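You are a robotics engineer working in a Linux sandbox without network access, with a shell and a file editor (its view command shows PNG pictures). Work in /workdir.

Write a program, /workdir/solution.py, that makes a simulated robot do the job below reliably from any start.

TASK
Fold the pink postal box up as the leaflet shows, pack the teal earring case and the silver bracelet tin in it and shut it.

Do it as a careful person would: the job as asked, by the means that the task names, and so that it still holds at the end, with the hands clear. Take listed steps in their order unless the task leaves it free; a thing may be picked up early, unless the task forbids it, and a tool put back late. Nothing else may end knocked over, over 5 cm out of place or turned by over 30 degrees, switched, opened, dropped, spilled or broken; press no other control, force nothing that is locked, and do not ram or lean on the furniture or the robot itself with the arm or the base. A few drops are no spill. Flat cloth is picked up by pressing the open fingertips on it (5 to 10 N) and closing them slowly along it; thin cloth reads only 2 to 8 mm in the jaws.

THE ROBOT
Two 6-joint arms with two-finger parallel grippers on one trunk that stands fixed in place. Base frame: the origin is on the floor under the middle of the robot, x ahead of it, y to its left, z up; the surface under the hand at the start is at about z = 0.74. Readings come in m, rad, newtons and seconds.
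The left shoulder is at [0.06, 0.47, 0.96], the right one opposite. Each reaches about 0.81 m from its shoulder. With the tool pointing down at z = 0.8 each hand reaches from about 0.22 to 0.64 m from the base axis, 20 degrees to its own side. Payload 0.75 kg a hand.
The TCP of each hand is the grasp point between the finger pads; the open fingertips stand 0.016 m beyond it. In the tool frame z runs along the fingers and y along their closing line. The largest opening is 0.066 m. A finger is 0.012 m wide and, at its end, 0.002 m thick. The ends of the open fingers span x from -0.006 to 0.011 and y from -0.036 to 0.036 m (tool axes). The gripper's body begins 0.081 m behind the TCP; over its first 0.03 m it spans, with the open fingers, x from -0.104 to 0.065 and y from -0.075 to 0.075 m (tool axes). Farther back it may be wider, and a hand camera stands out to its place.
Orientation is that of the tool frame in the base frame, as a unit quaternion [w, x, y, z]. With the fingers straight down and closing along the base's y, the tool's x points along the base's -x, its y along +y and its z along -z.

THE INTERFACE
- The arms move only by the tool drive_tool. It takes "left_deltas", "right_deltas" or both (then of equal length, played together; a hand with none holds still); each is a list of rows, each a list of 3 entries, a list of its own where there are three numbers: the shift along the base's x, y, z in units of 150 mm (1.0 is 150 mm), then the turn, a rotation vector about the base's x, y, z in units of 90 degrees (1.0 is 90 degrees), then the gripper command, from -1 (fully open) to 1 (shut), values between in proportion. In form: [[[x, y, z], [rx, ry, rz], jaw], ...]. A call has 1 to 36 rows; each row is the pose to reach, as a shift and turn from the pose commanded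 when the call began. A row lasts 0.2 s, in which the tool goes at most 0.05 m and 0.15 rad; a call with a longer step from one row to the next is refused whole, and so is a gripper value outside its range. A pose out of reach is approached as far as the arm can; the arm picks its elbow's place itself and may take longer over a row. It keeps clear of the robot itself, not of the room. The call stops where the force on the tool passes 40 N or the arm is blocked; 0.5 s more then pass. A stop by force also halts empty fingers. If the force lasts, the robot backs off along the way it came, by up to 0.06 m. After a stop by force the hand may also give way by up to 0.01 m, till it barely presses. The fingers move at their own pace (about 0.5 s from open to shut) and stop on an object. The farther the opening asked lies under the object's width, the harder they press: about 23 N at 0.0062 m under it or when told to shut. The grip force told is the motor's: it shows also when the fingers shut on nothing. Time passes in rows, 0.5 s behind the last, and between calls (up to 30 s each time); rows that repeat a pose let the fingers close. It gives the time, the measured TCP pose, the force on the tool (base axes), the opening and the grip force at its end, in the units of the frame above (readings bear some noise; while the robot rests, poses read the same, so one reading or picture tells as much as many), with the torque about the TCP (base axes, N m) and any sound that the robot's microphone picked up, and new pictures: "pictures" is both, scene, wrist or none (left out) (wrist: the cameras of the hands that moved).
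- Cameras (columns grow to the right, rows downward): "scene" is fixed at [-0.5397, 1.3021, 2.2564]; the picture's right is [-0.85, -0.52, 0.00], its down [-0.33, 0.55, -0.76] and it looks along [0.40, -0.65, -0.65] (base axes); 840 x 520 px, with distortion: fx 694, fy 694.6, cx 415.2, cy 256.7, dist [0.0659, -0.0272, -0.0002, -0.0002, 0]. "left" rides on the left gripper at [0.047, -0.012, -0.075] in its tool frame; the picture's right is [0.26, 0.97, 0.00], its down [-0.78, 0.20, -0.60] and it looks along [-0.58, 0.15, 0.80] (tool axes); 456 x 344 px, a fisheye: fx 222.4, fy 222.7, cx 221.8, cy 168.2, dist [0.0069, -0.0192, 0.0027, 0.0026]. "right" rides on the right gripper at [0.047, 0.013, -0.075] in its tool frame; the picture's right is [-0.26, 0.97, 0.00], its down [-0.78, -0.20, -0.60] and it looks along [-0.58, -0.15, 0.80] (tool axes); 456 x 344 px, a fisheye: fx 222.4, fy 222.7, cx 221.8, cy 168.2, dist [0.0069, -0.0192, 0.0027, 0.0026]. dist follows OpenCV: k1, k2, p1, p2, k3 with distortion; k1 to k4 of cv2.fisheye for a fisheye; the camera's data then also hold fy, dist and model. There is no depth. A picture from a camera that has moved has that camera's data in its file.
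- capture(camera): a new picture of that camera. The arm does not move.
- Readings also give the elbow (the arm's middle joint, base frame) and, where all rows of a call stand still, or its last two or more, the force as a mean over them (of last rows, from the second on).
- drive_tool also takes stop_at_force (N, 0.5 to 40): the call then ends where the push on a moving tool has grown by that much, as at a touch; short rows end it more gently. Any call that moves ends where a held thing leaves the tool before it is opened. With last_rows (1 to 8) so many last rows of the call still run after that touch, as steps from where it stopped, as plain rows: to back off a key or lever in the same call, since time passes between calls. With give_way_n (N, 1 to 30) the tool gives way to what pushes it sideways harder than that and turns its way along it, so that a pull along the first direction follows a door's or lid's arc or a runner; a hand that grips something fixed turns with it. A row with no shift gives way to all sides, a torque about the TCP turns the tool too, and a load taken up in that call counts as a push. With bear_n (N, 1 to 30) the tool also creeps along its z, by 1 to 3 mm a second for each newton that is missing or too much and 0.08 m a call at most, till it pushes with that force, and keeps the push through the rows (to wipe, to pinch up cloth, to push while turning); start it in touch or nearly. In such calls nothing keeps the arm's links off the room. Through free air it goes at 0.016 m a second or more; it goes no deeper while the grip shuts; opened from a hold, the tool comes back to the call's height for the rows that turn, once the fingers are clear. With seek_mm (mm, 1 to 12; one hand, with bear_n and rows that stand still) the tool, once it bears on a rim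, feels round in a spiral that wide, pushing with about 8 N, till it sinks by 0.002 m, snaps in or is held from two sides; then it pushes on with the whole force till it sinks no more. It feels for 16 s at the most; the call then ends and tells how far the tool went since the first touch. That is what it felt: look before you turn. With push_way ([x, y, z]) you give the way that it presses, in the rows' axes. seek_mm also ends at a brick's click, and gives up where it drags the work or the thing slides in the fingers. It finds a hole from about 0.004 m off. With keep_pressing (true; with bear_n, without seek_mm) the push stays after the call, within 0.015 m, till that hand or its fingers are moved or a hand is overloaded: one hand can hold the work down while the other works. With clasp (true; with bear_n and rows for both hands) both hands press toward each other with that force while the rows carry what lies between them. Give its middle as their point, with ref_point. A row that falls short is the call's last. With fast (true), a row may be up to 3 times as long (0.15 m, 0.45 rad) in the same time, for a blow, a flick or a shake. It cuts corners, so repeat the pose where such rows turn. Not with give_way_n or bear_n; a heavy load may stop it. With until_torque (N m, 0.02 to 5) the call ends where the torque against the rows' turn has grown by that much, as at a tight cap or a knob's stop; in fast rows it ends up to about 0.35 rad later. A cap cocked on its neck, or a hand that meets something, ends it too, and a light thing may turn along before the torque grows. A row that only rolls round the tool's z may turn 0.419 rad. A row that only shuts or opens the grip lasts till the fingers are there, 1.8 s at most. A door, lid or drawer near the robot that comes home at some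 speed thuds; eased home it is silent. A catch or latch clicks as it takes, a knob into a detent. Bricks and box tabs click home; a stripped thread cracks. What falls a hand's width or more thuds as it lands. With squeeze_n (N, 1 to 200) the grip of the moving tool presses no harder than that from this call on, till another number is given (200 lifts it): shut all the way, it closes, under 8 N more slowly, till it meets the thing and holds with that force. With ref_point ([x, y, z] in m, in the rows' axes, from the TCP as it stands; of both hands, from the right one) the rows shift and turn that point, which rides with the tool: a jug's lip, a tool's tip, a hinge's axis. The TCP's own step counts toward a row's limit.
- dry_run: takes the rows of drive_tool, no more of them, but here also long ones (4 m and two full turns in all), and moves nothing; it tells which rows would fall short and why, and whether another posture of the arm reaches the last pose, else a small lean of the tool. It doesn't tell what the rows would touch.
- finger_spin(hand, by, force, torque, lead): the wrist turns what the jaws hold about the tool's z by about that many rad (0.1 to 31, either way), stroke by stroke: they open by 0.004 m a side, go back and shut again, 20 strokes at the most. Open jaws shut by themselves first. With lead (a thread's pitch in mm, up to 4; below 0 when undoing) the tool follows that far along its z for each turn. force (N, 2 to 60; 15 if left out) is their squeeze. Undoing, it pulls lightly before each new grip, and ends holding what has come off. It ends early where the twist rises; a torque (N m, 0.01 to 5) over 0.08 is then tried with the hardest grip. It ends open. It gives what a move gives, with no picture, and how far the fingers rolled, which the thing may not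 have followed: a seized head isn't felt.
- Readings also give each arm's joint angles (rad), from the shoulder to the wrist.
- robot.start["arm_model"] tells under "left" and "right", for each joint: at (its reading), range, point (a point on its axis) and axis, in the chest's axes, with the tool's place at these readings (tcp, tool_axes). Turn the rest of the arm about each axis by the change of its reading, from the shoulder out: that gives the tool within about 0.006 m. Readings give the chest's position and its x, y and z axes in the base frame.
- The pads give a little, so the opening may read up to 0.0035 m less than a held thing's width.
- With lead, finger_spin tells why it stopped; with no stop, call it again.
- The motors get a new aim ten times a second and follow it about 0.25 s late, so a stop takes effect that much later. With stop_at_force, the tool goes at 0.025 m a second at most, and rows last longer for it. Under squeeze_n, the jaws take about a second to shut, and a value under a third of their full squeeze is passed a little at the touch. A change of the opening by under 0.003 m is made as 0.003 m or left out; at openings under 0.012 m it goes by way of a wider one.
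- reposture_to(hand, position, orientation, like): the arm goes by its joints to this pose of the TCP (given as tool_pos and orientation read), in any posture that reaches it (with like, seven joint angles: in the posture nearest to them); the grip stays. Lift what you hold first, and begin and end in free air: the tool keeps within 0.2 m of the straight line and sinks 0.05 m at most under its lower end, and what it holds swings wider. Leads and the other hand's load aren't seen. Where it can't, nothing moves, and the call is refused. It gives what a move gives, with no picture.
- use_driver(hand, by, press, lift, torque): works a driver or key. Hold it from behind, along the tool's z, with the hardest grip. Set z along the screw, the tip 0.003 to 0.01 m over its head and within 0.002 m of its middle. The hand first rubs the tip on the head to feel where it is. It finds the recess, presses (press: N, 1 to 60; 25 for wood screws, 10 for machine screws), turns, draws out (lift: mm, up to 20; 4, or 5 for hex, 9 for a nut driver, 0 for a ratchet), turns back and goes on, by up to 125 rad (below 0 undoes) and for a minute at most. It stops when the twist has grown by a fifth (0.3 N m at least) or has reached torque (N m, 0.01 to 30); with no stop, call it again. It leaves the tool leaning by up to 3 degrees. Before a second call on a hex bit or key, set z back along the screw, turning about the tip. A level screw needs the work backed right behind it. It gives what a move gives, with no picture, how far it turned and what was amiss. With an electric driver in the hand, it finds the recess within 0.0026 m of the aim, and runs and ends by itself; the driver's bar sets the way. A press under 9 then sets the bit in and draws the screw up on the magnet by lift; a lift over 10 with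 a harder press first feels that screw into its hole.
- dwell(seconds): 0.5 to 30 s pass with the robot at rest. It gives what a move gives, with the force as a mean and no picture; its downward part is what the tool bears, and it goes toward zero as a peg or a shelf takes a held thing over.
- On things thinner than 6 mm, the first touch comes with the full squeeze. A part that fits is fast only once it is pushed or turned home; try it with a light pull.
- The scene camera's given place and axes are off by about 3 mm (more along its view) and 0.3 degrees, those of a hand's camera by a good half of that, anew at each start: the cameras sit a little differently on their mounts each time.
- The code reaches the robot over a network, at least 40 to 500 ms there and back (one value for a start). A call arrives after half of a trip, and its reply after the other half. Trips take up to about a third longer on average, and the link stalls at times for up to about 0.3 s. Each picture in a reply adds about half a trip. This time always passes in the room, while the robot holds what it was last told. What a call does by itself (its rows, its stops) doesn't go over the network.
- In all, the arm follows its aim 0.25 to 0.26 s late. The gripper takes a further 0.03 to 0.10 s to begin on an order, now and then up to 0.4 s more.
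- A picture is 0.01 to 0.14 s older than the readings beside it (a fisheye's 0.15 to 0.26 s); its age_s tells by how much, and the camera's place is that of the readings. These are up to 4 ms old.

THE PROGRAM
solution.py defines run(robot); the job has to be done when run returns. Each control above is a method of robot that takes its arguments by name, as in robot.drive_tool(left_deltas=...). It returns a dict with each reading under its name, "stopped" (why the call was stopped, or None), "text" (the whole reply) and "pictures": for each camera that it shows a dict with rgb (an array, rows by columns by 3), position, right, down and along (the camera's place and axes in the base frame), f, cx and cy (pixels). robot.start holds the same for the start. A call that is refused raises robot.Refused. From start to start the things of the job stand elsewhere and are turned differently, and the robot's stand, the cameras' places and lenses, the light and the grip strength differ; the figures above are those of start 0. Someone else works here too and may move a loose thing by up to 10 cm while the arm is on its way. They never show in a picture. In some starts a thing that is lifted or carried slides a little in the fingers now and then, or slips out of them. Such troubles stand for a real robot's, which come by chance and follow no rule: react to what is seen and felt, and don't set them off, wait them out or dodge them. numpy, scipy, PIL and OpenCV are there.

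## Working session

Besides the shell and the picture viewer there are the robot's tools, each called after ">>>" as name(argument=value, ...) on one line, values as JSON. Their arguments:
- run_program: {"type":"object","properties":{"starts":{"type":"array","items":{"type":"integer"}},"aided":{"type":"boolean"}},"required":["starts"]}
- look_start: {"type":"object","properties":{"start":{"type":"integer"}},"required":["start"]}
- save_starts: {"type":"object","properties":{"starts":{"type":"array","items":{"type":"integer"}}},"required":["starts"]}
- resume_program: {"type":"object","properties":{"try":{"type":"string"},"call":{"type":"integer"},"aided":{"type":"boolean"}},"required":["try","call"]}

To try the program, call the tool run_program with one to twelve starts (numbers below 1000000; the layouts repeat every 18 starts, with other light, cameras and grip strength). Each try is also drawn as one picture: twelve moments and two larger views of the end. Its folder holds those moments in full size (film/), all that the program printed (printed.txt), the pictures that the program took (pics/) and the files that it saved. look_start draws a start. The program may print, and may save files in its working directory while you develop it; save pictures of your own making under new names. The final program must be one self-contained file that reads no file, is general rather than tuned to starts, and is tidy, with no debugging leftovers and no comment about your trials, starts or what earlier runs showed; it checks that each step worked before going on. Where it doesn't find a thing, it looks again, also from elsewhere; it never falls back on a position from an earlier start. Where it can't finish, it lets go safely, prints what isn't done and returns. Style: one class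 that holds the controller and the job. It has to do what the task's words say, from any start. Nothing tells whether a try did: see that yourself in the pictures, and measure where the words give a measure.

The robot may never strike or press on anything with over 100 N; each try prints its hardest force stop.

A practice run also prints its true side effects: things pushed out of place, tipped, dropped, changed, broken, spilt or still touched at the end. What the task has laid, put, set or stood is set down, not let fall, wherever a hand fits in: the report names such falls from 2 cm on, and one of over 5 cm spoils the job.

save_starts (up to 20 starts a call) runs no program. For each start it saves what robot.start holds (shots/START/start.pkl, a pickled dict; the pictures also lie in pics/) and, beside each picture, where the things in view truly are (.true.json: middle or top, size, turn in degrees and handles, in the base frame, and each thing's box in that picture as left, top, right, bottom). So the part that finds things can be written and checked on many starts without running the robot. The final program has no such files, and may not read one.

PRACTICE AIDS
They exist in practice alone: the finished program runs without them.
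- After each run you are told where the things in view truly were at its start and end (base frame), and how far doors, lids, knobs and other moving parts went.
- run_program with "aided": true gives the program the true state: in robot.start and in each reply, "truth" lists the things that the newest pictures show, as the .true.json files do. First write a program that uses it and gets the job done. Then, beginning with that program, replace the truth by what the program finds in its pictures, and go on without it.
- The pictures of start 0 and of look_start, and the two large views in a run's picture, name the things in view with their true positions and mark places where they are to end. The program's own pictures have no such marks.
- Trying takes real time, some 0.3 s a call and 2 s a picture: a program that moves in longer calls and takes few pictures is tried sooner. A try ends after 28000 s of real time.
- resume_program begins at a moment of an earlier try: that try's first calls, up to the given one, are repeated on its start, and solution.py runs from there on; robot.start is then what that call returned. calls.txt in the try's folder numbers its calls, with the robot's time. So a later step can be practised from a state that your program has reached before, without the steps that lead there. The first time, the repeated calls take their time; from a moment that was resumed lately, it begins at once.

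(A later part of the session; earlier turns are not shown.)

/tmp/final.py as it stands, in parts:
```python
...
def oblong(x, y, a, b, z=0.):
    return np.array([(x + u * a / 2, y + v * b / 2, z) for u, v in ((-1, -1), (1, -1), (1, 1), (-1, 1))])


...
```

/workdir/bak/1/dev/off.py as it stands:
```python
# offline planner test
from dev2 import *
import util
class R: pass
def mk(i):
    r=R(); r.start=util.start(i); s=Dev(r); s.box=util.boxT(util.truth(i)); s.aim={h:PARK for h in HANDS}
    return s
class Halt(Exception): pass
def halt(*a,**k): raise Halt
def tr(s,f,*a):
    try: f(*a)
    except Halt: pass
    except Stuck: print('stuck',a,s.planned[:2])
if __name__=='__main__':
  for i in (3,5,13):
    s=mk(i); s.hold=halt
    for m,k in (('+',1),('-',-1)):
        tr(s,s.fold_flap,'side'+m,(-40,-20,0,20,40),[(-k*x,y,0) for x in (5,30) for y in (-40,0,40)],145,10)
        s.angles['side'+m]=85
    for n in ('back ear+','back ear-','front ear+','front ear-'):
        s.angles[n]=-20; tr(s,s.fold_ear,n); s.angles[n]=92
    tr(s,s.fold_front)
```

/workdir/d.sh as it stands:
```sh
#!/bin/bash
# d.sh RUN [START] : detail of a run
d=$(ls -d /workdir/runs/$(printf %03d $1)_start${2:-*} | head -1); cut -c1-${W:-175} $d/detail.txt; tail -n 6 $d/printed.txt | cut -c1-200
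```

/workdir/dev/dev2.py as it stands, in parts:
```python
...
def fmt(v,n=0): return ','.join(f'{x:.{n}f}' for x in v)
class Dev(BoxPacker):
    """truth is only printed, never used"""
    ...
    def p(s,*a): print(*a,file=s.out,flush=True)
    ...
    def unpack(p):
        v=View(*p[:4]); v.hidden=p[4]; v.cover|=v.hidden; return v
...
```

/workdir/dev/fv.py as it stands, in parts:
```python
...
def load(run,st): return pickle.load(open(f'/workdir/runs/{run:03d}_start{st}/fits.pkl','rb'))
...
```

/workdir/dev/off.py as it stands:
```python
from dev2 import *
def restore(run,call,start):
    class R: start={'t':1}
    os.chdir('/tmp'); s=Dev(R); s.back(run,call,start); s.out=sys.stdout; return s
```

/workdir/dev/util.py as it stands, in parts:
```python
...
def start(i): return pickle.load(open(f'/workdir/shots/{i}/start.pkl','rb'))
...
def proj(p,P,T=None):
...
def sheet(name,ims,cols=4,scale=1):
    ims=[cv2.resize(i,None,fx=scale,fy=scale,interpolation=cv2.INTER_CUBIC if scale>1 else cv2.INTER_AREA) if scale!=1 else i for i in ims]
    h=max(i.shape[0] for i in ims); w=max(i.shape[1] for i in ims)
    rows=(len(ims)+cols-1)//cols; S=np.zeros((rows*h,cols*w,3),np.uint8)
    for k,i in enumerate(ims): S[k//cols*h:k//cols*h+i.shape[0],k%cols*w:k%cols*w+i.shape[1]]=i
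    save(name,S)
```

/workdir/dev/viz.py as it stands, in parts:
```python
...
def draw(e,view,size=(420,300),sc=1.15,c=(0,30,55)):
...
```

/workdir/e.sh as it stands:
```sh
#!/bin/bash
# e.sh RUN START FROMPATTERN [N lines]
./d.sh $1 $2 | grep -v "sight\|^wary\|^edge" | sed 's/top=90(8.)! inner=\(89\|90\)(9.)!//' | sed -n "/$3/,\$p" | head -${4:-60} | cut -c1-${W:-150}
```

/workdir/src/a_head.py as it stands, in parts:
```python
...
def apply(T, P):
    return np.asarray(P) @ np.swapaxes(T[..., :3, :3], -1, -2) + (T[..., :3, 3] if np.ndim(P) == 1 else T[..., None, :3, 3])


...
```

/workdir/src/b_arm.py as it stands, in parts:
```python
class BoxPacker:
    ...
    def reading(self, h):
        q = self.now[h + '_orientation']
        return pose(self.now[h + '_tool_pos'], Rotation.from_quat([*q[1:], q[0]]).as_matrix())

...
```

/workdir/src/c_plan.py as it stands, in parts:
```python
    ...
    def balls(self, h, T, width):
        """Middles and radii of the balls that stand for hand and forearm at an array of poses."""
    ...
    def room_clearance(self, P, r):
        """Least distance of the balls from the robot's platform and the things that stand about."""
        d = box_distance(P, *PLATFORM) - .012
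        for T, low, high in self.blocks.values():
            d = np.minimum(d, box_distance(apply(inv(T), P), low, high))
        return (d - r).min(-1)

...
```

>>> run_program(starts=[20,23,24,29,31], aided=true)

```text
start 20: the program ran to its end; ended at 1303 s after 461 calls; force stops 0; side effects: none; picture: runs/087_start20/film.png
truly, at the start (base frame, m): pink postal box middle [0.432, 0.089, 0.741], turned -164.0 degrees; teal earring case middle [0.324, -0.427, 0.757], turned -34.0 degrees; pink postal box inside top [0.432, 0.087, 0.743], turned -164.0 degrees; silver bracelet tin middle [0.381, -0.358, 0.757], turned -40.0 degrees; pink postal box right back ear middle [0.345, -0.027, 0.741], turned to 0.0 degrees (shut 90.0, open 0.0); pink postal box right side middle [0.321, 0.057, 0.741], turned to -0.0 degrees (shut 90.0, open 0.0); pink postal box back wall middle [0.457, 0.001, 0.741], turned to -0.0 degrees (shut 90.0, open 0.0); pink postal box right front ear middle [0.297, 0.141, 0.741], turned to -0.0 degrees (shut 90.0, open 0.0); pink postal box right lid wing middle [0.382, -0.112, 0.741], turned to 0.0 degrees (shut 90.0, open 0.0); pink postal box lid middle [0.48, -0.081, 0.741], turned to -0.0 degrees (shut 90.0, open 0.0); pink postal box front wall middle [0.407, 0.176, 0.741], turned to -0.0 degrees (shut 90.0, open 0.0); grey order pad middle [0.353, -0.392, 0.744], turned -40.0 degrees; pink postal box wall top middle [0.398, 0.207, 0.741], turned to -0.0 degrees (shut 90.0, open 0.0); pink postal box left back ear middle [0.567, 0.036, 0.741], turned to 0.0 degrees (shut 90.0, open 0.0); pink postal box left side middle [0.543, 0.121, 0.741], turned to -0.0 degrees (shut 90.0, open 0.0); pink postal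 box inner wall middle [0.389, 0.238, 0.741], turned to -0.0 degrees (shut 90.0, open 0.0)
truly, at the end (base frame, m): pink postal box inside top [0.388, 0.042, 0.743], turned -159.0 degrees; grey order pad middle [0.353, -0.392, 0.744], turned -40.0 degrees; pink postal box wall top middle [0.367, 0.099, 0.8], turned to 83.5 degrees (shut 90.0, open 0.0); pink postal box front wall middle [0.366, 0.102, 0.771], turned to 89.6 degrees (shut 90.0, open 0.0)
truly, parts that move: pink postal box right back ear turns from 90 (shut) to 0 (open) degrees: 0 at the start, -47.2 to 151.9 on the way, 89.5 at the end; pink postal box right side turns from 90 (shut) to 0 (open) degrees: -0 at the start, -0 to 151.8 on the way, 89.8 at the end; pink postal box back wall turns from 90 (shut) to 0 (open) degrees: -0 at the start, -0.9 to 90.5 on the way, 88 at the end; pink postal box right front ear turns from 90 (shut) to 0 (open) degrees: -0 at the start, -47.2 to 154.8 on the way, 89.6 at the end; pink postal box right lid wing turns from 90 (shut) to 0 (open) degrees: 0 at the start, 0 to 165 on the way, 93.4 at the end; pink postal box lid turns from 90 (shut) to 0 (open) degrees: -0 at the start, -0.1 to 95 on the way, 95 at the end; pink postal box front wall turns from 90 (shut) to 0 (open) degrees: -0 at the start, -0 to 90.5 on the way, 89.6 at the end; pink postal box wall top turns from 90 (shut) to 0 (open) degrees: -0 at the start, -0 to 97.6 on the way, 83.5 at the end
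The box is folded, packed and shut.

start 23: the program ran to its end; ended at 1666 s after 566 calls; force stops 1, the hardest at 40 N; side effects: none; picture: runs/087_start23/film.png
truly, at the start (base frame, m): pink postal box middle [0.413, 0.028, 0.741], turned 175.0 degrees; teal earring case middle [0.457, -0.371, 0.757], turned 115.0 degrees; pink postal box inside top [0.413, 0.026, 0.743], turned 175.0 degrees; silver bracelet tin middle [0.371, -0.4, 0.757], turned 109.0 degrees; pink postal box right side middle [0.298, 0.038, 0.741], turned to -0.0 degrees (shut 90.0, open 0.0); pink postal box right front ear middle [0.306, 0.126, 0.741], turned to -0.0 degrees (shut 90.0, open 0.0); pink postal box front wall middle [0.421, 0.118, 0.741], turned to -0.0 degrees (shut 90.0, open 0.0); pink postal box right back ear middle [0.29, -0.049, 0.741], turned to 0.0 degrees (shut 90.0, open 0.0); pink postal box back wall middle [0.405, -0.062, 0.741], turned to -0.0 degrees (shut 90.0, open 0.0); pink postal box wall top middle [0.424, 0.151, 0.741], turned to -0.0 degrees (shut 90.0, open 0.0); pink postal box inner wall middle [0.427, 0.182, 0.741], turned to -0.0 degrees (shut 90.0, open 0.0); pink postal box lid flap middle [0.39, -0.228, 0.741], turned to -0.0 degrees (shut 90.0, open 0.0); pink postal box left side middle [0.528, 0.018, 0.741], turned to -0.0 degrees (shut 90.0, open 0.0); grey order pad middle [0.414, -0.385, 0.744], turned 109.0 degrees; pink postal box left front ear middle [0.536, 0.105, 0.741], turned to -0.0 degrees (shut 90.0, open 0.0); pink postal box right lid wing middle [0.294, -0.141, 0.741], turned to 0.0 degrees (shut 90.0, open 0.0)
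truly, at the end (base frame, m): pink postal box inside top [0.375, 0.037, 0.743], turned -149.0 degrees; grey order pad middle [0.414, -0.385, 0.744], turned 109.0 degrees; pink postal box wall top middle [0.344, 0.089, 0.8], turned to 81.8 degrees (shut 90.0, open 0.0)
truly, parts that move: pink postal box right side turns from 90 (shut) to 0 (open) degrees: -0 at the start, -0 to 156 on the way, 89.7 at the end; pink postal box right front ear turns from 90 (shut) to 0 (open) degrees: -0 at the start, -61.5 to 146 on the way, 89.6 at the end; pink postal box front wall turns from 90 (shut) to 0 (open) degrees: -0 at the start, -0 to 90.4 on the way, 89.6 at the end; pink postal box right back ear turns from 90 (shut) to 0 (open) degrees: 0 at the start, -61.5 to 156.5 on the way, 89.5 at the end; pink postal box back wall turns from 90 (shut) to 0 (open) degrees: -0 at the start, -0.9 to 90.5 on the way, 87.9 at the end; pink postal box wall top turns from 90 (shut) to 0 (open) degrees: -0 at the start, -0.1 to 97.9 on the way, 81.8 at the end; pink postal box inner wall turns from 90 (shut) to 0 (open) degrees: -0 at the start, -1.5 to 109.7 on the way, 97.4 at the end; pink postal box lid flap turns from 90 (shut) to 0 (open) degrees: -0 at the start, -0 to 122 on the way, 86.3 at the end
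raising a side: stopped in row 3 (left hand): the force on the tool passed its limit at 40 N (the readings are from after the stop); the commanded pose is now the measured one
The box is folded, packed and shut.

start 24: the program ran to its end; ended at 56 s after 18 calls; force stops 0; side effects: none; picture: runs/087_start24/film.png
truly, at the start (base frame, m): pink postal box middle [0.3, 0.159, 0.741], turned -137.0 degrees; teal earring case middle [0.567, -0.157, 0.757], turned -50.0 degrees; pink postal box inside top [0.301, 0.157, 0.743], turned -137.0 degrees; silver bracelet tin middle [0.642, -0.107, 0.757], turned -56.0 degrees; pink postal box left side middle [0.384, 0.238, 0.741], turned to -0.0 degrees (shut 90.0, open 0.0); pink postal box left back ear middle [0.444, 0.174, 0.741], turned to 0.0 degrees (shut 90.0, open 0.0); pink postal box left front ear middle [0.324, 0.302, 0.741], turned to -0.0 degrees (shut 90.0, open 0.0); pink postal box back wall middle [0.362, 0.093, 0.741], turned to -0.0 degrees (shut 90.0, open 0.0); pink postal box front wall middle [0.238, 0.225, 0.741], turned to -0.0 degrees (shut 90.0, open 0.0); pink postal box wall top middle [0.215, 0.248, 0.741], turned to -0.0 degrees (shut 90.0, open 0.0); pink postal box inner wall middle [0.193, 0.271, 0.741], turned to -0.0 degrees (shut 90.0, open 0.0); pink postal box left lid wing middle [0.498, 0.099, 0.741], turned to 0.0 degrees (shut 90.0, open 0.0); pink postal box lid middle [0.421, 0.031, 0.741], turned to -0.0 degrees (shut 90.0, open 0.0); pink postal box right side middle [0.216, 0.079, 0.741], turned to -0.0 degrees (shut 90.0, open 0.0); pink postal box right back ear middle [0.276, 0.016, 0.741], turned to 0.0 degrees (shut 90.0, open 0.0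); pink postal box right front ear middle [0.156, 0.143, 0.741], turned to -0.0 degrees (shut 90.0, open 0.0)
truly, at the end (base frame, m): pink postal box middle [0.3, 0.159, 0.741], turned -137.0 degrees; teal earring case middle [0.567, -0.157, 0.757], turned -50.0 degrees; pink postal box inside top [0.301, 0.157, 0.743], turned -137.0 degrees; silver bracelet tin middle [0.642, -0.107, 0.757], turned -56.0 degrees; pink postal box left front ear middle [0.324, 0.302, 0.741], turned to -0.0 degrees (shut 90.0, open 0.0); pink postal box inner wall middle [0.193, 0.271, 0.741], turned to -0.0 degrees (shut 90.0, open 0.0); pink postal box wall top middle [0.215, 0.248, 0.741], turned to -0.0 degrees (shut 90.0, open 0.0); pink postal box left side middle [0.384, 0.238, 0.741], turned to -0.0 degrees (shut 90.0, open 0.0); pink postal box front wall middle [0.238, 0.225, 0.741], turned to -0.0 degrees (shut 90.0, open 0.0); pink postal box left back ear middle [0.444, 0.174, 0.741], turned to 0.0 degrees (shut 90.0, open 0.0)
truly, parts that move: pink postal box left side turns from 90 (shut) to 0 (open) degrees: -0 at the start, -0 to -0 on the way, -0 at the end; pink postal box left back ear turns from 90 (shut) to 0 (open) degrees: 0 at the start, 0 to 0 on the way, 0 at the end; pink postal box left front ear turns from 90 (shut) to 0 (open) degrees: -0 at the start, -0 to -0 on the way, -0 at the end; pink postal box back wall turns from 90 (shut) to 0 (open) degrees: -0 at the start, -0 to -0 on the way, -0 at the end; pink postal box front wall turns from 90 (shut) to 0 (open) degrees: -0 at the start, -0 to -0 on the way, -0 at the end; pink postal box wall top turns from 90 (shut) to 0 (open) degrees: -0 at the start, -0 to -0 on the way, -0 at the end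; pink postal box inner wall turns from 90 (shut) to 0 (open) degrees: -0 at the start, -0 to -0 on the way, -0 at the end; pink postal box left lid wing turns from 90 (shut) to 0 (open) degrees: 0 at the start, 0 to 0 on the way, 0 at the end
Given up: the arm fell short. Not done: finding the blank, folding, packing and shutting the box

start 29: the program ran to its end; ended at 1633 s after 564 calls; force stops 0; side effects: none; picture: runs/087_start29/film.png
truly, at the start (base frame, m): pink postal box middle [0.357, 0.195, 0.741], turned -153.0 degrees; teal earring case middle [0.619, -0.093, 0.757], turned -139.0 degrees; pink postal box inside top [0.357, 0.194, 0.743], turned -153.0 degrees; silver bracelet tin middle [0.67, -0.167, 0.757], turned -145.0 degrees; pink postal box left front ear middle [0.42, 0.326, 0.741], turned to -0.0 degrees (shut 90.0, open 0.0); pink postal box left side middle [0.46, 0.248, 0.741], turned to -0.0 degrees (shut 90.0, open 0.0); pink postal box front wall middle [0.315, 0.276, 0.741], turned to -0.0 degrees (shut 90.0, open 0.0); pink postal box wall top middle [0.301, 0.305, 0.741], turned to -0.0 degrees (shut 90.0, open 0.0); pink postal box left back ear middle [0.499, 0.17, 0.741], turned to 0.0 degrees (shut 90.0, open 0.0); pink postal box inner wall middle [0.286, 0.334, 0.741], turned to -0.0 degrees (shut 90.0, open 0.0); pink postal box back wall middle [0.398, 0.115, 0.741], turned to -0.0 degrees (shut 90.0, open 0.0); leaflet middle [0.65, 0.416, 0.873], turned -32.0 degrees; pink postal box right front ear middle [0.214, 0.221, 0.741], turned to -0.0 degrees (shut 90.0, open 0.0); pink postal box right side middle [0.254, 0.143, 0.741], turned to -0.0 degrees (shut 90.0, open 0.0); pink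 postal box left lid wing middle [0.53, 0.083, 0.741], turned to 0.0 degrees (shut 90.0, open 0.0); pink postal box lid middle [0.437, 0.039, 0.741], turned to -0.0 degrees (shut 90.0, open 0.0)
truly, at the end (base frame, m): pink postal box middle [0.374, 0.023, 0.741], turned -174.0 degrees; teal earring case middle [0.335, 0.018, 0.752], turned -173.0 degrees; silver bracelet tin middle [0.414, 0.029, 0.752], turned -168.0 degrees; pink postal box back wall middle [0.38, -0.039, 0.771], turned to 88.0 degrees (shut 90.0, open 0.0); pink postal box lid middle [0.374, 0.016, 0.797], turned to 94.4 degrees (shut 90.0, open 0.0); pink postal box right lid wing middle [0.294, 0.01, 0.776], turned to 94.8 degrees (shut 90.0, open 0.0); pink postal box right side middle [0.288, 0.014, 0.771], turned to 89.8 degrees (shut 90.0, open 0.0); pink postal box wall top middle [0.368, 0.081, 0.8], turned to 81.6 degrees (shut 90.0, open 0.0); pink postal box right front ear middle [0.311, 0.075, 0.771], turned to 89.6 degrees (shut 90.0, open 0.0); pink postal box lid flap middle [0.369, 0.073, 0.77], turned to 85.5 degrees (shut 90.0, open 0.0); pink postal box inner wall middle [0.368, 0.077, 0.772], turned to 97.6 degrees (shut 90.0, open 0.0); pink postal box left side middle [0.46, 0.032, 0.771], turned to 90.1 degrees (shut 90.0, open 0.0); pink postal box front wall middle [0.367, 0.085, 0.771], turned to 89.6 degrees (shut 90.0, open 0.0); grey order pad middle [0.644, -0.13, 0.744], turned -145.0 degrees; leaflet middle [0.65, 0.416, 0.873], turned -32.0 degrees
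truly, parts that move: pink postal box left front ear turns from 90 (shut) to 0 (open) degrees: -0 at the start, -54.8 to 151.9 on the way, 89.6 at the end; pink postal box left side turns from 90 (shut) to 0 (open) degrees: -0 at the start, -0 to 154 on the way, 90.1 at the end; pink postal box front wall turns from 90 (shut) to 0 (open) degrees: -0 at the start, -0 to 90.5 on the way, 89.6 at the end; pink postal box wall top turns from 90 (shut) to 0 (open) degrees: -0 at the start, -0 to 97.6 on the way, 81.6 at the end; pink postal box left back ear turns from 90 (shut) to 0 (open) degrees: 0 at the start, -54.8 to 156.1 on the way, 89.5 at the end; pink postal box inner wall turns from 90 (shut) to 0 (open) degrees: -0 at the start, -0 to 110.1 on the way, 97.6 at the end; pink postal box back wall turns from 90 (shut) to 0 (open) degrees: -0 at the start, -0.6 to 90.5 on the way, 88 at the end; pink postal box right front ear turns from 90 (shut) to 0 (open) degrees: -0 at the start, -54.8 to 155.2 on the way, 89.6 at the end
shutting the lid: the arm fell short
drawing back: the arm fell short
drawing back: the arm fell short
drawing back: the arm fell short
Given up: the hands do not come free. Not done: shutting the lid
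drawing back: the arm fell short
drawing back: the arm fell short

start 31: the program crashed; ended at 2172 s after 818 calls; force stops 3, the hardest at 40 N; side effects: post box flap is still touched; picture: runs/087_start31/film.png
truly, at the start (base frame, m): pink postal box middle [0.318, 0.14, 0.741], turned -131.0 degrees; teal earring case middle [0.663, -0.146, 0.757], turned 71.0 degrees; pink postal box inside top [0.32, 0.139, 0.743], turned -131.0 degrees; silver bracelet tin middle [0.581, -0.108, 0.757], turned 65.0 degrees; pink postal box back wall middle [0.387, 0.081, 0.741], turned to -0.0 degrees (shut 90.0, open 0.0); pink postal box front wall middle [0.25, 0.199, 0.741], turned to -0.0 degrees (shut 90.0, open 0.0); pink postal box right side middle [0.243, 0.053, 0.741], turned to -0.0 degrees (shut 90.0, open 0.0); pink postal box left side middle [0.394, 0.228, 0.741], turned to -0.0 degrees (shut 90.0, open 0.0); pink postal box wall top middle [0.225, 0.221, 0.741], turned to -0.0 degrees (shut 90.0, open 0.0); pink postal box right back ear middle [0.309, -0.005, 0.741], turned to 0.0 degrees (shut 90.0, open 0.0); pink postal box left back ear middle [0.46, 0.17, 0.741], turned to 0.0 degrees (shut 90.0, open 0.0); pink postal box right front ear middle [0.177, 0.11, 0.741], turned to -0.0 degrees (shut 90.0, open 0.0); pink postal box left front ear middle [0.327, 0.285, 0.741], turned to -0.0 degrees (shut 90.0, open 0.0); pink postal box inner wall middle [0.201, 0.241, 0.741], turned to -0.0 degrees (shut 90.0, open 0.0); pink postal box lid middle [0.452, 0.025, 0.741], turned to -0.0 degrees (shut 90.0, open 0.0); pink postal box right lid wing middle [0.387, -0.055, 0.741], turned to 0.0 degrees (shut 90.0, open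 0.0)
truly, at the end (base frame, m): pink postal box middle [0.346, 0.068, 0.741], turned -163.0 degrees; teal earring case middle [0.317, 0.057, 0.752], turned -165.0 degrees; pink postal box inside top [0.347, 0.066, 0.743], turned -163.0 degrees; silver bracelet tin middle [0.388, 0.073, 0.752], turned 51.0 degrees; pink postal box lid flap middle [0.357, 0.034, 0.877], turned to 94.8 degrees (shut 90.0, open 0.0); pink postal box lid middle [0.37, -0.008, 0.837], turned to 65.0 degrees (shut 90.0, open 0.0); pink postal box right lid wing middle [0.288, -0.012, 0.831], turned to 98.9 degrees (shut 90.0, open 0.0); pink postal box wall top middle [0.329, 0.124, 0.8], turned to 81.1 degrees (shut 90.0, open 0.0); pink postal box front wall middle [0.328, 0.127, 0.771], turned to 89.6 degrees (shut 90.0, open 0.0); pink postal box inner wall middle [0.33, 0.12, 0.772], turned to 98.1 degrees (shut 90.0, open 0.0); pink postal box left side middle [0.43, 0.093, 0.771], turned to 88.8 degrees (shut 90.0, open 0.0); pink postal box right back ear middle [0.309, -0.005, 0.771], turned to 89.3 degrees (shut 90.0, open 0.0); pink postal box left lid wing middle [0.441, 0.036, 0.831], turned to 93.1 degrees (shut 90.0, open 0.0); pink postal box back wall middle [0.37, -0.01, 0.763], turned to 47.7 degrees (shut 90.0, open 0.0); pink postal box right side middle [0.263, 0.042, 0.771], turned to 89.4 degrees (shut 90.0, open 0.0); pink postal box left back ear middle [0.419, 0.029, 0.771], turned to 89.2 degrees (shut 90.0, open 0.0)
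truly, parts that move: pink postal box back wall turns from 90 (shut) to 0 (open) degrees: -0 at the start, -0.7 to 90.8 on the way, 47.7 at the end; pink postal box front wall turns from 90 (shut) to 0 (open) degrees: -0 at the start, -0.1 to 90.5 on the way, 89.6 at the end; pink postal box right side turns from 90 (shut) to 0 (open) degrees: -0 at the start, -0 to 149.5 on the way, 89.4 at the end; pink postal box left side turns from 90 (shut) to 0 (open) degrees: -0 at the start, -0 to 153.5 on the way, 88.8 at the end; pink postal box wall top turns from 90 (shut) to 0 (open) degrees: -0 at the start, -0.2 to 97.3 on the way, 81.1 at the end; pink postal box right back ear turns from 90 (shut) to 0 (open) degrees: 0 at the start, -39.1 to 156.1 on the way, 89.3 at the end; pink postal box left back ear turns from 90 (shut) to 0 (open) degrees: 0 at the start, -52.9 to 156.6 on the way, 89.2 at the end; pink postal box right front ear turns from 90 (shut) to 0 (open) degrees: -0 at the start, -31.7 to 154.1 on the way, 89.6 at the end
vide
  score = score + cv2.matchTemplate(image, np.float32(inside / inside.sum() - ring / ring.sum()), cv2.TM_CCORR)
shutting the lid: the arm fell short
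drawing back: the arm fell short
shutting the lid: the arm fell short
drawing back: the arm fell short
drawing back: the arm fell short
Traceback (most recent call last):
  File "solution.py", line 5, in run
    def run(robot): main(robot,job)
                    ~~~~^^^^^^^^^^^
  File "/workdir/dev/dev2.py", line 108, in main
    try: f(s)
         ~^^^
  File "solution.py", line 4, in job
    s.quiet=True; s.work()
                  ~~~~~~^^
  File "/workdir/dev/dev2.py", line 101, in work
    super().work(); s.save(); s.p('END',s.ncall,'t',s.now['t'],'real',round(time.time()-s.t0))
    ~~~~~~~~~~~~^^
  File "/tmp/_all_10269.py", line 1688, in work
    self.achieve(*undone[0])
    ~~~~~~~~~~~~^^^^^^^^^^^^
  File "/tmp/_all_10269.py", line 1652, in achieve
    if not any(self.attempt('looking at the box', self.inspect) for _ in range(3)):
           ~~~^^^^^^^^^^^^^^^^^^^^^^^^^^^^^^^^^^^^^^^^^^^^^^^^^^^^^^^^^^^^^^^^^^^^
  File "/tmp/_all_10269.py", line 1652, in <genexpr>
    if not any(self.attempt('looking at the box', self.inspect) for _ in range(3)):
               ~~~~~~~~~~~~^^^^^^^^^^^^^^^^^^^^^^^^^^^^^^^^^^^^
  File "/tmp/_all_10269.py", line 1629, in attempt
    action()
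    ~~~~~~^^
  File "/tmp/_all_10269.py", line 1357, in inspect
    fit = max([fit] + [self.estimate(views, self.match_near(view, angles, .13, 40), angles, .01, True)
                                            ~~~~~~~~~~~~~~~^^^^^^^^^^^^^^^^^^^^^^^
  File "/tmp/_all_10269.py", line 1155, in match_near
    return self.match_box([view], angles, self.box[:2, 3], span, heading(self.box) + np.radians(np.linspace(-turns, turns, 17)), .004)[0]
           ~~~~~~~~~~~~~~^^^^^^^^^^^^^^^^^^^^^^^^^^^^^^^^^^^^^^^^^^^^^^^^^^^^^^^^^^^^^^^^^^^^^^^^^^^^^^^^^^^^^^^^^^^^^^^^^^^^^^^^^^^^^
  File "/tmp/_all_10269.py", line 1151, in match_box
    return match(views, [(lambda view: view.card, TABLE, pieces)], middle, span, yaws, cell, .03,
  File "/tmp/_all_10269.py", line 449, in match
    return best[1], best[0] / len(layers)
           ~~~~^^^
IndexError: tuple index out of range
```

```bash
cd /workdir; for s in 24 29 31 23; do echo "--- $s"; grep -h ">>" runs/087_start$s/detail.txt | grep -v click| cut -c1-170; done; ./e.sh 87 29 "== shutting" 45 | grep -v "^lack"; echo; ./e.sh 87 31 "== shutting" 90 | grep -v "^lack"
```

```text
--- 24
   >> 11 left hand out of reach, approached as far as the arm can: row 17 (row 17: the arm would meet the robot's body; short by 0.007 m and 0.157 rad)
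--- 29
   >> 546 right hand out of reach, approached as far as the arm can: row 2 (row 2: the arm can't take that pose from this posture; short by 0.006 m and 0.035 ra
   >> 550 right hand out of reach, approached as far as the arm can: row 6 (row 6: joint 6 at its end (1 is at the shoulder); short by 0.016 m and 0.017 rad)
   >> 554 right hand out of reach, approached as far as the arm can: row 4 (row 4: joint 6 at its end (1 is at the shoulder); short by 0.017 m and 0.017 rad)
   >> 558 right hand out of reach, approached as far as the arm can: row 4 (row 4: joint 6 at its end (1 is at the shoulder); short by 0.009 m and 0.017 rad)
   >> 562 right hand out of reach, approached as far as the arm can: row 4 (row 4: joint 6 at its end (1 is at the shoulder); short by 0.009 m and 0.035 rad)
   >> 564 right hand out of reach, approached as far as the arm can: row 1 (row 1: joint 6 at its end (1 is at the shoulder); short by 0.037 m and 0.017 rad)
--- 31
   >> 61 stopped in row 5 (right hand): the force on the tool passed its limit at 40 N (the readings are from after the stop); the commanded pose is now the me
   >> 90 stopped in row 5 (left hand): the force on the tool passed its limit at 40 N (the readings are from after the stop); the commanded pose is now the mea
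   >> 110 stopped in row 5 (right hand): the force on the tool passed its limit at 40 N (the readings are from after the stop); the commanded pose is now the me
   >> 181 right hand out of reach, approached as far as the arm can: row 22 (row 22: the arm would meet the other arm; short by 0.018 m and 0.0 rad)
   >> 182 left hand out of reach, approached as far as the arm can: row 1 (row 1: the arm would meet the other arm; short by 0.005 m and 0.017 rad)
   >> 440 stopped in row 2 (left hand): the held thing left the tool; the commanded pose is now the measured one
   >> 649 right hand out of reach, approached as far as the arm can: row 31 (row 31: the arm would meet the robot's body; short by 0.003 m and 0.052 rad)
   >> 687 left hand out of reach, approached as far as the arm can: row 1 (row 1: joint 6 at its end (1 is at the shoulder); short by 0.027 m and 0.017 rad)
   >> 755 left hand out of reach, approached as far as the arm can: row 4 (row 4: joint 6 at its end (1 is at the shoulder); short by 0.004 m and 0.052 rad)
   >> 758 left hand out of reach, approached as far as the arm can: row 7 (row 7: joint 6 at its end (1 is at the shoulder); short by 0.005 m and 0.052 rad)
   >> 798 right hand out of reach, approached as far as the arm can: row 2 (row 2: joint 6 at its end (1 is at the shoulder); short by 0.005 m and 0.07 rad)
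   >> 802 right hand out of reach, approached as far as the arm can: row 9 (row 9: joint 6 at its end (1 is at the shoulder); short by 0.005 m and 0.052 rad)
   >> 806 right hand out of reach, approached as far as the arm can: row 8 (row 8: joint 6 at its end (1 is at the shoulder); short by 0.005 m and 0.052 rad)
--- 23
   >> 100 stopped in row 3 (left hand): the force on the tool passed its limit at 40 N (the readings are from after the stop); the commanded pose is now the mea
== shutting the lid #510 t=1512 real=792
plan right 1.0 at 0.41,0.03,225
shut #510 right [-15.   0. -30.   1.] [-15.   0. -30.   1.]
  look #511 l sh 0.64 n 245 err 8,-2,1,-0.4 
  inspect #528  sh 0.78 n 191 err 10,2,0,-0.1  back=87(90) lid=52(48) flap=52(52) eB+=85(90)!
  inspect #542  sh 0.81 n 133 err 5,1,0,-0.7  back=87(90) lid=72(67)! flap=83(102)! eB+=85(90)!
   >> 546 right hand out of reach, approached as far as the arm can: row 2 (row 2: the arm can't take that pose from this posture; short by 0.006 m an
RECOVER 546 None []
   >> 550 right hand out of reach, approached as far as the arm can: row 6 (row 6: joint 6 at its end (1 is at the shoulder); short by 0.016 m and 0.0
RECOVER 550 None []
   >> 554 right hand out of reach, approached as far as the arm can: row 4 (row 4: joint 6 at its end (1 is at the shoulder); short by 0.017 m and 0.0
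RECOVER 554 None []
   >> 558 right hand out of reach, approached as far as the arm can: row 4 (row 4: joint 6 at its end (1 is at the shoulder); short by 0.009 m and 0.0
RECOVER 558 None []
   >> 562 right hand out of reach, approached as far as the arm can: row 4 (row 4: joint 6 at its end (1 is at the shoulder); short by 0.009 m and 0.0
   >> 564 right hand out of reach, approached as far as the arm can: row 1 (row 1: joint 6 at its end (1 is at the shoulder); short by 0.037 m and 0.0
END 564 t 1632.4 real 866
drawing back: the arm fell short
drawing back: the arm fell short
drawing back: the arm fell short
Given up: the hands do not come free. Not done: shutting the lid
drawing back: the arm fell short
drawing back: the arm fell short

== shutting the lid #645 t=1732 real=915
plan right 1.2 at 0.42,-0.01,136
shut #645 right [15.  0. 45. -1.] [15.  0. 15.  1.]
  look #646 l sh 0.83 n 195 err -2,3,-1,-0.3 
   >> 649 right hand out of reach, approached as far as the arm can: row 31 (row 31: the arm would meet the robot's body; short by 0.003 m and 0.052 r
RECOVER 649 None []
  inspect #659  sh 0.88 n 539 err -1,1,0,-0.2 
== shutting the lid #659 t=1767 real=931
plan right 2.4 at 0.42,-0.01,137
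shut #659 right [15.  0. 45. -1.] [15.  0. 15. -1.]
  look #661 l sh 0.73 n 252 err 2,1,-1,-0.4 
  inspect #678  sh 0.80 n 205 err -2,2,0,-0.0  back=63(68)! lid=10(3)! flap=53(58)! eB-=85(92)!
   >> 687 left hand out of reach, approached as far as the arm can: row 1 (row 1: joint 6 at its end (1 is at the shoulder); short by 0.027 m and 0.01
RECOVER 687 None []
  inspect #698  sh 0.80 n 416 err 0,0,0,0.1  lid=5(1) flap=63(67) eB-=85(91)!
== shutting the lid #698 t=1869 real=988
plan right 2.0 at 0.47,0.12,174
shut #698 right [15.  0.  0. -1.] [15.  8.  0. -1.]
  look #699 l sh 0.79 n 269 err 0,1,-1,0.1 
  inspect #714  sh 0.65 n 245 err -1,2,0,-0.2  back=89(90) lid=39(36) flap=59(67)! eB-=85(91)!
  inspect #730  sh 0.85 n 131 err -1,0,0,0.6  back=84(86) lid=72(71) flap=68(68) eB-=85(89)!
  inspect #733  sh 0.75 n 195 err 2,2,0,0.8  lid=45(47) eB-=85(90)!
  inspect #747  sh 0.47 n 57 err 28,42,0,40.9  back=75(46)! lid=76(38)! flap=87(64)! eB-=85(90)!
  inspect #749  sh 0.64 n 235 err -4,1,0,-0.7  back=39(46)! lid=47(38)! flap=114(64)! eB-=85(90)!
   >> 755 left hand out of reach, approached as far as the arm can: row 4 (row 4: joint 6 at its end (1 is at the shoulder); short by 0.004 m and 0.05
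RECOVER 755 None []
   >> 758 left hand out of reach, approached as far as the arm can: row 7 (row 7: joint 6 at its end (1 is at the shoulder); short by 0.005 m and 0.05
RECOVER 758 None []
  inspect #768  sh 0.85 n 524 err 1,1,0,0.1  w+=95(99)! eB-=87(90)
== shutting the lid #768 t=2050 real=1110
slide #768 left 0.0 by -0.08,-0.15,24
  look #770 l sh 0.84 n 70 err -1,1,0,-0.3 
  inspect #778  sh 0.78 n 358 err -2,2,0,-0.2  lid=43(40) w+=96(99) eB-=87(90)
plan right 0.7 at 0.37,0.06,204
shut #778 right [  0.   0. -15.   1.] [  0.   0. -30.   1.]
  look #779 l sh 0.77 n 200 err 0,2,1,-0.5 
  inspect #795  sh 0.88 n 166 err 1,0,0,-0.1  back=86(88) lid=66(64) flap=66(67) w+=96(99) eB-=87(90)
   >> 798 right hand out of reach, approached as far as the arm can: row 2 (row 2: joint 6 at its end (1 is at the shoulder); short by 0.005 m and 0.0
RECOVER 798 None []
   >> 802 right hand out of reach, approached as far as the arm can: row 9 (row 9: joint 6 at its end (1 is at the shoulder); short by 0.005 m and 0.0
RECOVER 802 None []
   >> 806 right hand out of reach, approached as far as the arm can: row 8 (row 8: joint 6 at its end (1 is at the shoulder); short by 0.005 m and 0.0
RECOVER 806 None []
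    return match(views, [(lambda view: view.card, TABLE, pieces)], middle, span, yaws, cell, .03,
                 views[0].T[:3, 3] - [*middle, TABLE])
  File "/tmp/_all_10269.py", line 449, in match
    return best[1], best[0] / len(layers)
           ~~~~^^^
IndexError: tuple index out of range
```

```bash
cd /workdir/dev; cat > jt.py <<'EOF'
# jt.py run start hand calls... : joints read and joints of the command
from off import *
run,st,h=int(sys.argv[1]),int(sys.argv[2]),sys.argv[3]
sts=pickle.load(open(f'/workdir/runs/{run:03d}_start{st}/states.pkl','rb')); s=restore(run,min(k for k in sts if k!='lens'),st)
log,_=pickle.load(open(f'/workdir/runs/{run:03d}_start{st}/log.pkl','rb'))
for a in sys.argv[4:]:
  a=[int(x) for x in a.split('-')]
  for e in log[1:]:
    if a[0]<=e[3]['n']<=a[-1] and h+'_joint angles' in e[2]:
        print(e[3]['n'],e[0][:5],'read',np.array(e[2][h+'_joint angles'])[JOINTS].round(2),'cmd',s.ik(h,e[3]['cmd'][h]).round(2),np.round(e[2][h+'_tool_pos'],3),'SHORT'*('short by' in e[2]['text']))
EOF
python3 jt.py 87 29 right 514-515 526 544-554; python3 jt.py 87 31 left 685-688;  python3 jt.py 87 31 right 647-650 796-798; python3 jt.py 87 24 left 10-12
```

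```text
514 drive read [0.48 0.42 1.93 1.44 0.58 2.73] cmd [0.48 0.4  1.92 1.44 0.59 2.73] [ 0.45  -0.141  0.87 ] 
515 drive read [0.15 1.   1.08 1.12 1.3  2.35] cmd [0.15 0.98 1.07 1.12 1.31 2.35] [ 0.579 -0.216  0.827] 
526 drive read [0.66 0.73 1.54 1.27 0.73 2.32] cmd [0.67 0.71 1.52 1.26 0.74 2.33] [ 0.428 -0.024  0.827] 
544 drive read [0.9  0.55 1.8  0.87 0.12 3.05] cmd [ 0.92  0.54  1.78  0.68  0.13 -3.03] [ 0.386 -0.027  0.821] 
545 drive read [0.9  0.56 1.8  0.87 0.12 3.05] cmd [ 0.92  0.54  1.78  0.68  0.13 -3.03] [ 0.387 -0.028  0.82 ] 
546 drive read [0.93 0.5  1.91 1.14 0.03 2.87] cmd [ 0.93  0.25  2.11 -3.02  0.07  0.96] [ 0.373 -0.043  0.824] SHORT
547 repos read [0.93 0.49 1.91 1.16 0.03 2.86] cmd [0.93 0.45 1.95 2.54 0.04 1.5 ] [ 0.372 -0.043  0.824] 
548 repos read [0.93 0.49 1.91 1.23 0.03 2.78] cmd [0.93 0.45 1.95 2.54 0.04 1.5 ] [ 0.372 -0.043  0.825] 
549 drive read [0.93 0.49 1.91 1.23 0.03 2.78] cmd [0.93 0.48 1.9  1.19 0.03 2.82] [ 0.372 -0.043  0.825] 
550 drive read [0.92 0.33 2.02 0.98 0.06 3.03] cmd [ 0.92  0.14  1.99  0.21  0.25 -2.48] [ 0.356 -0.065  0.866] SHORT
551 repos read [0.92 0.33 2.02 0.96 0.06 3.04] cmd [ 0.92  0.27  2.01  0.42  0.11 -2.69] [ 0.356 -0.065  0.865] 
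552 repos read [0.92 0.33 2.03 0.96 0.06 3.05] cmd [ 0.92  0.27  2.01  0.42  0.11 -2.69] [ 0.356 -0.065  0.866] 
553 drive read [0.92 0.33 2.02 0.92 0.06 3.08] cmd [0.92 0.31 2.02 0.96 0.06 3.05] [ 0.356 -0.065  0.866] 
554 drive read [0.92 0.28 2.06 0.92 0.08 3.07] cmd [ 0.91 -0.01  2.05  0.23  0.33 -2.51] [ 0.35  -0.072  0.88 ] SHORT
685 drive read [ 0.77  0.63  1.21  0.59  0.95 -3.  ] cmd [ 0.76  0.62  1.2   0.59  0.95 -3.  ] [ 0.421 -0.007  0.926] 
686 drive read [ 0.77  0.65  1.23  0.6   0.92 -3.03] cmd [ 0.77  0.64  1.23  0.61  0.92 -3.03] [ 0.42  -0.006  0.91 ] 
687 drive read [ 0.74  0.65  1.25  0.61  0.92 -3.05] cmd [0.63 0.61 1.37 0.72 0.9  3.  ] [0.433 0.009 0.904] SHORT
688 repos read [ 0.74  0.65  1.25  0.61  0.92 -3.05] cmd [0.7  0.62 1.31 0.67 0.9  3.12] [0.433 0.009 0.904] 
647 drive read [0.46 0.37 1.9  1.26 0.66 2.32] cmd [0.46 0.35 1.9  1.27 0.66 2.32] [ 0.447 -0.15   0.893] 
648 drive read [0.46 0.37 1.9  1.26 0.66 2.32] cmd [0.46 0.35 1.9  1.27 0.66 2.32] [ 0.447 -0.15   0.893] 
649 drive read [-0.25 -0.06  2.73  1.    1.31 -0.43] cmd [-0.19  0.1   2.69  1.12  1.3  -0.78] [ 0.203 -0.339  0.902] SHORT
650 repos read [-0.25 -0.06  2.73  1.    1.31 -0.43] cmd [-0.27 -0.06  2.75  1.    1.33 -0.5 ] [ 0.203 -0.339  0.902] 
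796 drive read [0.8  0.72 1.54 1.14 0.6  2.71] cmd [0.81 0.71 1.53 1.14 0.6  2.72] [0.384 0.011 0.813] 
797 drive read [0.8  0.72 1.54 1.15 0.6  2.71] cmd [0.81 0.71 1.53 1.14 0.6  2.72] [0.386 0.011 0.817] 
798 drive read [0.84 0.72 1.49 0.82 0.57 3.05] cmd [ 0.88  0.71  1.42  0.64  0.59 -3.03] [0.384 0.012 0.811] SHORT
10 drive read [ 0.05  0.33  2.3   0.94  1.09 -1.54] cmd [ 0.05  0.32  2.29  0.94  1.09 -1.54] [0.307 0.314 0.832] 
11 drive read [ 0.37 -0.4   2.57  0.22  1.42 -1.26] cmd [ 1.92 -0.75  2.61 -0.92  1.38 -0.83] [0.138 0.393 0.913] SHORT
12 repos read [ 0.37 -0.4   2.58  0.22  1.42 -1.26] cmd [ 0.49 -0.43  2.58  0.13  1.42 -1.23] [0.138 0.394 0.913] 
```

```bash
cd /workdir/dev; cat > q.py <<'EOF'
from off import *
for st,n,h in ((24,11,'left'),(31,649,'right')):
    s=restore(87,645,31); log,_=pickle.load(open(f'/workdir/runs/087_start{st}/log.pkl','rb'))
    e=[e for e in log[1:] if e[3]['n']==n][0]; s.now=e[2]; P,r=s.balls(h,s.reading(h),s.now[h+'_grip_width'])
    d=np.linalg.norm(P[:,:2]-s.shoulder[h][:2],axis=1)-r
    for i in np.argsort(d)[:3]: print(st,i,d[i].round(3),P[i])
    print('platform',s.room_clearance(P,r))
log,_=pickle.load(open(f'/workdir/runs/087_start31/log.pkl','rb'))
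B=None
for e in log[1:]:
    d=e[3]
    if 660<=d['n']<=716 and e[0]=='drive_tool':
        if B is None or d['n']==699: B=d['tpose']
        print(d['n'],*[f"{h[0]} {fmt(apply(inv(B)@d['tool'][h],EZ*TIP)*1e3)} w{e[2][h+'_grip_width']*1e3:.0f} F{fmt(B[:3,:3].T@e[2][h+'_contact_force'])} |" for h in HANDS],'box',fmt(gap(inv(B)@d['tpose'],np.eye(4))[[0,1,5]]*[1e3,1e3,57]),'back %.0f lid %.0f'%(d['tang']['back'],d['tang']['lid']))
EOF
python3 q.py; cat viz.py | head -20
```

```text
24 36 0.009 [0.106 0.452 1.183]
24 35 0.056 [0.15  0.435 1.151]
24 15 0.07 [0.115 0.412 0.968]
platform 0.03684852848528487
31 36 0.062 [ 0.159 -0.495  1.143]
31 35 0.088 [ 0.184 -0.501  1.092]
31 23 0.099 [ 0.177 -0.445  0.913]
platform 0.03297999319308441
660 l 21,-81,105 w66 F-13,-1,-2 | r -102,48,97 w66 F1,3,0 | box 0,0,0 back 28 lid -0
661 l 16,-106,109 w66 F6,1,-3 | r -102,48,97 w66 F1,2,-1 | box 0,0,0 back 28 lid -0
662 l 15,-63,56 w0 F-2,0,1 | r -102,48,97 w66 F1,2,0 | box 0,0,0 back 28 lid -0
663 l 18,-66,45 w0 F-7,-2,-1 | r -102,48,97 w66 F1,3,0 | box 0,0,0 back 28 lid -0
664 l 16,-64,49 w0 F-1,-0,-2 | r -102,48,97 w66 F1,2,-0 | box 0,0,0 back 28 lid -0
665 l 16,-64,50 w0 F-1,-0,-1 | r -53,266,56 w20 F0,-0,-2 | box 0,-0,-0 back 28 lid -0
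666 l 16,-64,50 w0 F-6,-2,-2 | r -11,165,89 w20 F0,3,-5 | box 0,-2,0 back 48 lid 2
667 l 16,-64,50 w0 F-5,-1,-2 | r -13,126,91 w30 F0,1,-0 | box -0,-3,3 back 61 lid 4
668 l 16,-65,50 w0 F-5,-2,-2 | r -13,99,88 w45 F1,5,1 | box 1,-4,5 back 75 lid 5
669 l 16,-70,50 w0 F-2,-2,-1 | r -15,60,79 w56 F-0,2,-0 | box -2,-9,8 back 90 lid 8
670 l 16,-73,49 w0 F-1,-2,1 | r -15,51,73 w60 F-1,-1,-0 | box -5,-15,11 back 90 lid 10
671 l 16,-79,49 w0 F-2,-3,1 | r -18,48,73 w60 F0,7,2 | box -6,-21,12 back 90 lid 10
672 l 16,-86,49 w0 F-0,-5,-0 | r -20,47,70 w60 F-1,7,2 | box -7,-28,13 back 90 lid 9
673 l 15,-91,49 w0 F-0,-6,-0 | r -22,45,67 w56 F-2,13,2 | box -8,-33,14 back 91 lid 7
674 l 15,-92,49 w0 F1,-7,-1 | r -22,43,68 w56 F-3,10,2 | box -8,-34,14 back 91 lid 7
675 l 17,-95,49 w0 F11,-0,3 | r -19,42,68 w56 F-1,7,1 | box -6,-37,13 back 91 lid 4
676 l 16,-153,131 w0 F0,0,-3 | r -16,41,69 w57 F-1,5,-0 | box 5,-81,15 back 68 lid 3
677 l 92,69,156 w66 F-1,1,-1 | r -16,40,70 w57 F0,3,1 | box 5,-82,15 back 68 lid 3
679 l 113,-1,334 w0 F-1,1,-4 | r -16,39,70 w57 F-1,1,-0 | box 5,-82,15 back 68 lid 3
680 l -9,18,240 w0 F-5,1,1 | r -16,39,71 w57 F-1,2,-0 | box 5,-82,15 back 68 lid 3
681 l -11,26,204 w0 F-5,-0,1 | r -16,39,71 w57 F-1,1,-0 | box 5,-82,15 back 68 lid 3
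682 l -12,26,203 w0 F5,-1,-1 | r -16,39,71 w57 F0,1,1 | box 5,-82,15 back 68 lid 3
683 l -11,27,199 w0 F3,-0,-2 | r -16,39,71 w57 F1,1,-1 | box 5,-82,16 back 68 lid 3
684 l -8,14,190 w0 F-14,0,-0 | r -16,39,71 w57 F-1,1,-0 | box 5,-82,16 back 68 lid 3
685 l -4,4,175 w0 F2,1,2 | r -16,39,71 w57 F0,1,1 | box 5,-83,16 back 68 lid 4
686 l -3,4,159 w0 F2,-0,4 | r -16,39,71 w57 F-0,0,0 | box 5,-82,16 back 67 lid 5
687 l -3,-16,153 w0 F-4,-1,4 | r -20,-1,69 w56 F2,9,2 | box 47,-120,35 back 60 lid 2
690 l 19,-45,262 w12 F-3,-0,-1 | r -21,-1,67 w57 F-2,-7,-2 | box 52,-125,36 back 58 lid 2
691 l 20,-45,262 w12 F4,-0,-2 | r -68,23,156 w66 F-2,-3,-2 | box 52,-125,36 back 45 lid 1
694 l 20,-45,262 w12 F-3,0,0 | r -134,-30,132 w66 F0,-1,-1 | box 52,-125,36 back 45 lid 1
695 l 24,-63,153 w66 F5,-1,1 | r -134,-30,132 w66 F0,-1,-0 | box 52,-125,36 back 45 lid 1
696 l 25,-65,143 w66 F6,1,-2 | r -134,-30,132 w66 F0,-0,0 | box 52,-125,36 back 45 lid 1
699 l 19,-106,111 w66 F-5,2,-1 | r -93,187,133 w66 F-0,-0,-1 | box 0,0,0 back 45 lid 1
700 l 20,-63,51 w0 F-6,2,-2 | r -93,187,133 w66 F-2,-0,0 | box -0,0,0 back 45 lid 1
701 l 20,-63,50 w0 F-3,1,-1 | r -21,257,119 w20 F-2,-2,-1 | box -0,0,0 back 45 lid 1
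702 l 20,-63,50 w0 F-3,1,-2 | r -20,162,92 w20 F7,6,3 | box -0,-0,0 back 50 lid 1
703 l 20,-63,50 w0 F-3,-0,0 | r -20,125,94 w30 F-2,-0,-1 | box 0,-2,0 back 63 lid 1
704 l 20,-64,50 w0 F-2,0,-0 | r -18,98,88 w45 F2,3,0 | box 0,-2,1 back 77 lid 2
705 l 18,-68,50 w0 F-3,-2,-2 | r -17,62,82 w56 F3,4,2 | box -0,-7,2 back 90 lid 8
706 l 17,-71,50 w0 F-2,-3,-0 | r -20,52,76 w59 F1,4,3 | box -2,-10,3 back 90 lid 14
707 l 16,-71,50 w0 F-3,-3,-0 | r -25,51,71 w59 F2,6,1 | box -8,-12,9 back 90 lid 24
708 l 17,-71,50 w0 F-2,-2,-1 | r -25,48,70 w59 F3,8,2 | box -9,-12,9 back 90 lid 33
709 l 17,-71,50 w0 F-2,-3,-0 | r -27,45,69 w59 F-6,-2,0 | box -11,-13,11 back 90 lid 43
710 l 17,-71,50 w0 F-2,-3,-1 | r -27,43,69 w59 F1,5,2 | box -11,-13,11 back 90 lid 44
711 l 22,-83,48 w0 F-7,2,-4 | r -21,38,71 w56 F-3,-2,-0 | box -5,-22,10 back 90 lid 37
712 l 20,-152,131 w0 F1,0,-4 | r -21,38,71 w56 F-3,-2,2 | box -5,-23,10 back 90 lid 37
713 l 122,8,142 w66 F-1,-1,-0 | r -21,37,71 w56 F2,3,2 | box -5,-23,10 back 90 lid 36
715 l 64,-77,222 w0 F7,-2,-0 | r -20,37,71 w56 F1,2,1 | box -4,-25,10 back 90 lid 35
716 l 33,-74,213 w0 F5,-2,0 | r -20,36,71 w56 F0,2,0 | box -4,-25,10 back 90 lid 35
# usage: viz.py run views call call ...   views: letters of x (Y-Z), y (X-Z), z (top), p (oblique)
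from dev2 import *
import util
def finger(s,w):
    sec=[(16,-1,10,2),(0,-3,12,5),(-20,-14,21,13),(-57,-28,31,25),(-75,-28,31,25)]
    return [np.array([(x,s*(w/2+y),z) for z,a,b,t in sec[i:i+2] for x in(a,b) for y in(0,t)])*MM for i in range(len(sec)-1)]
def draw(e,view,size=(420,300),sc=1.15,c=(0,30,55)):
    _,_,r,d=e; im=np.full((size[1],size[0],3),255,np.uint8); B=inv(d['tpose'])
    V={'x':np.array([[0,1,0],[0,0,1],[1,0,0.]]),'y':np.array([[1,0,0],[0,0,1],[0,-1,0.]]),'z':np.array([[0,1,0],[-1,0,0],[0,0,1.]])}
    V['p']=turn(EX,35)@V['x']@turn(EZ,30)
    V=V[view]; c=np.array(c)*MM
    def uv(P): Q=(P-c)@V.T; return np.c_[size[0]/2+Q[:,0]*1000*sc,size[1]/2-Q[:,1]*1000*sc],Q[:,2].mean()
    polys=[]
    for n,F in panel_frames(d['tang']).items():
        O=OUTLINES[n]; P=np.vstack([apply(F,np.c_[O,np.full(len(O),z)]) for z in(-CARD/2,CARD/2)])
        polys.append((*uv(P),(255,150,170) if 'ear' not in n and 'wing' not in n else (250,200,90)))
    for h,col in(('left',(60,90,220)),('right',(40,170,60))):
        T=B@d['tool'][h]; w=r.get(h+'_grip_width',0.066)*1000 if h+'_grip_width' in r else d.get('w',{}).get(h,.066)*1000
        for s in(1,-1):
            for P in finger(s,w): polys.append((*uv(apply(T,P)),col))
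```

```bash
cd /workdir/dev; cat > q.py <<'EOF'
from off import *
import util, fv
st=util.start(4); p=st['pictures']['scene']; im=cv2.resize(p['rgb'],None,fx=3,fy=3,interpolation=cv2.INTER_CUBIC)
def line(P,c): cv2.polylines(im,[np.int32((util.proj(p,P)+.5)*3)],True,c,1,cv2.LINE_AA)
for y in (.47,-.47):
    for z in (.835,.96): line(CIRCLE*.07+(.06,y,z),(0,255,0))
line(oblong(.06,0,.24,1.24,.835),(255,0,0))
uv=np.int32(util.proj(p,np.array([.1,0,.95]))*3); ims=[im[uv[1]-420:uv[1]+380,uv[0]-560:uv[0]+560]]
ims[0]=cv2.resize(ims[0],None,fx=.7,fy=.7,interpolation=cv2.INTER_AREA)
for f in fv.load(87,29):
    if f['n']==542: ims.append(fv.draw(Dev.unpack(f['views'][0]),f['fit']['box'],f['fit']['angles'],f['fit']['cameras'][0],'29',1.7))
util.sheet('viz',ims,cols=2)
EOF
python3 q.py
```

```text
(no output)
```

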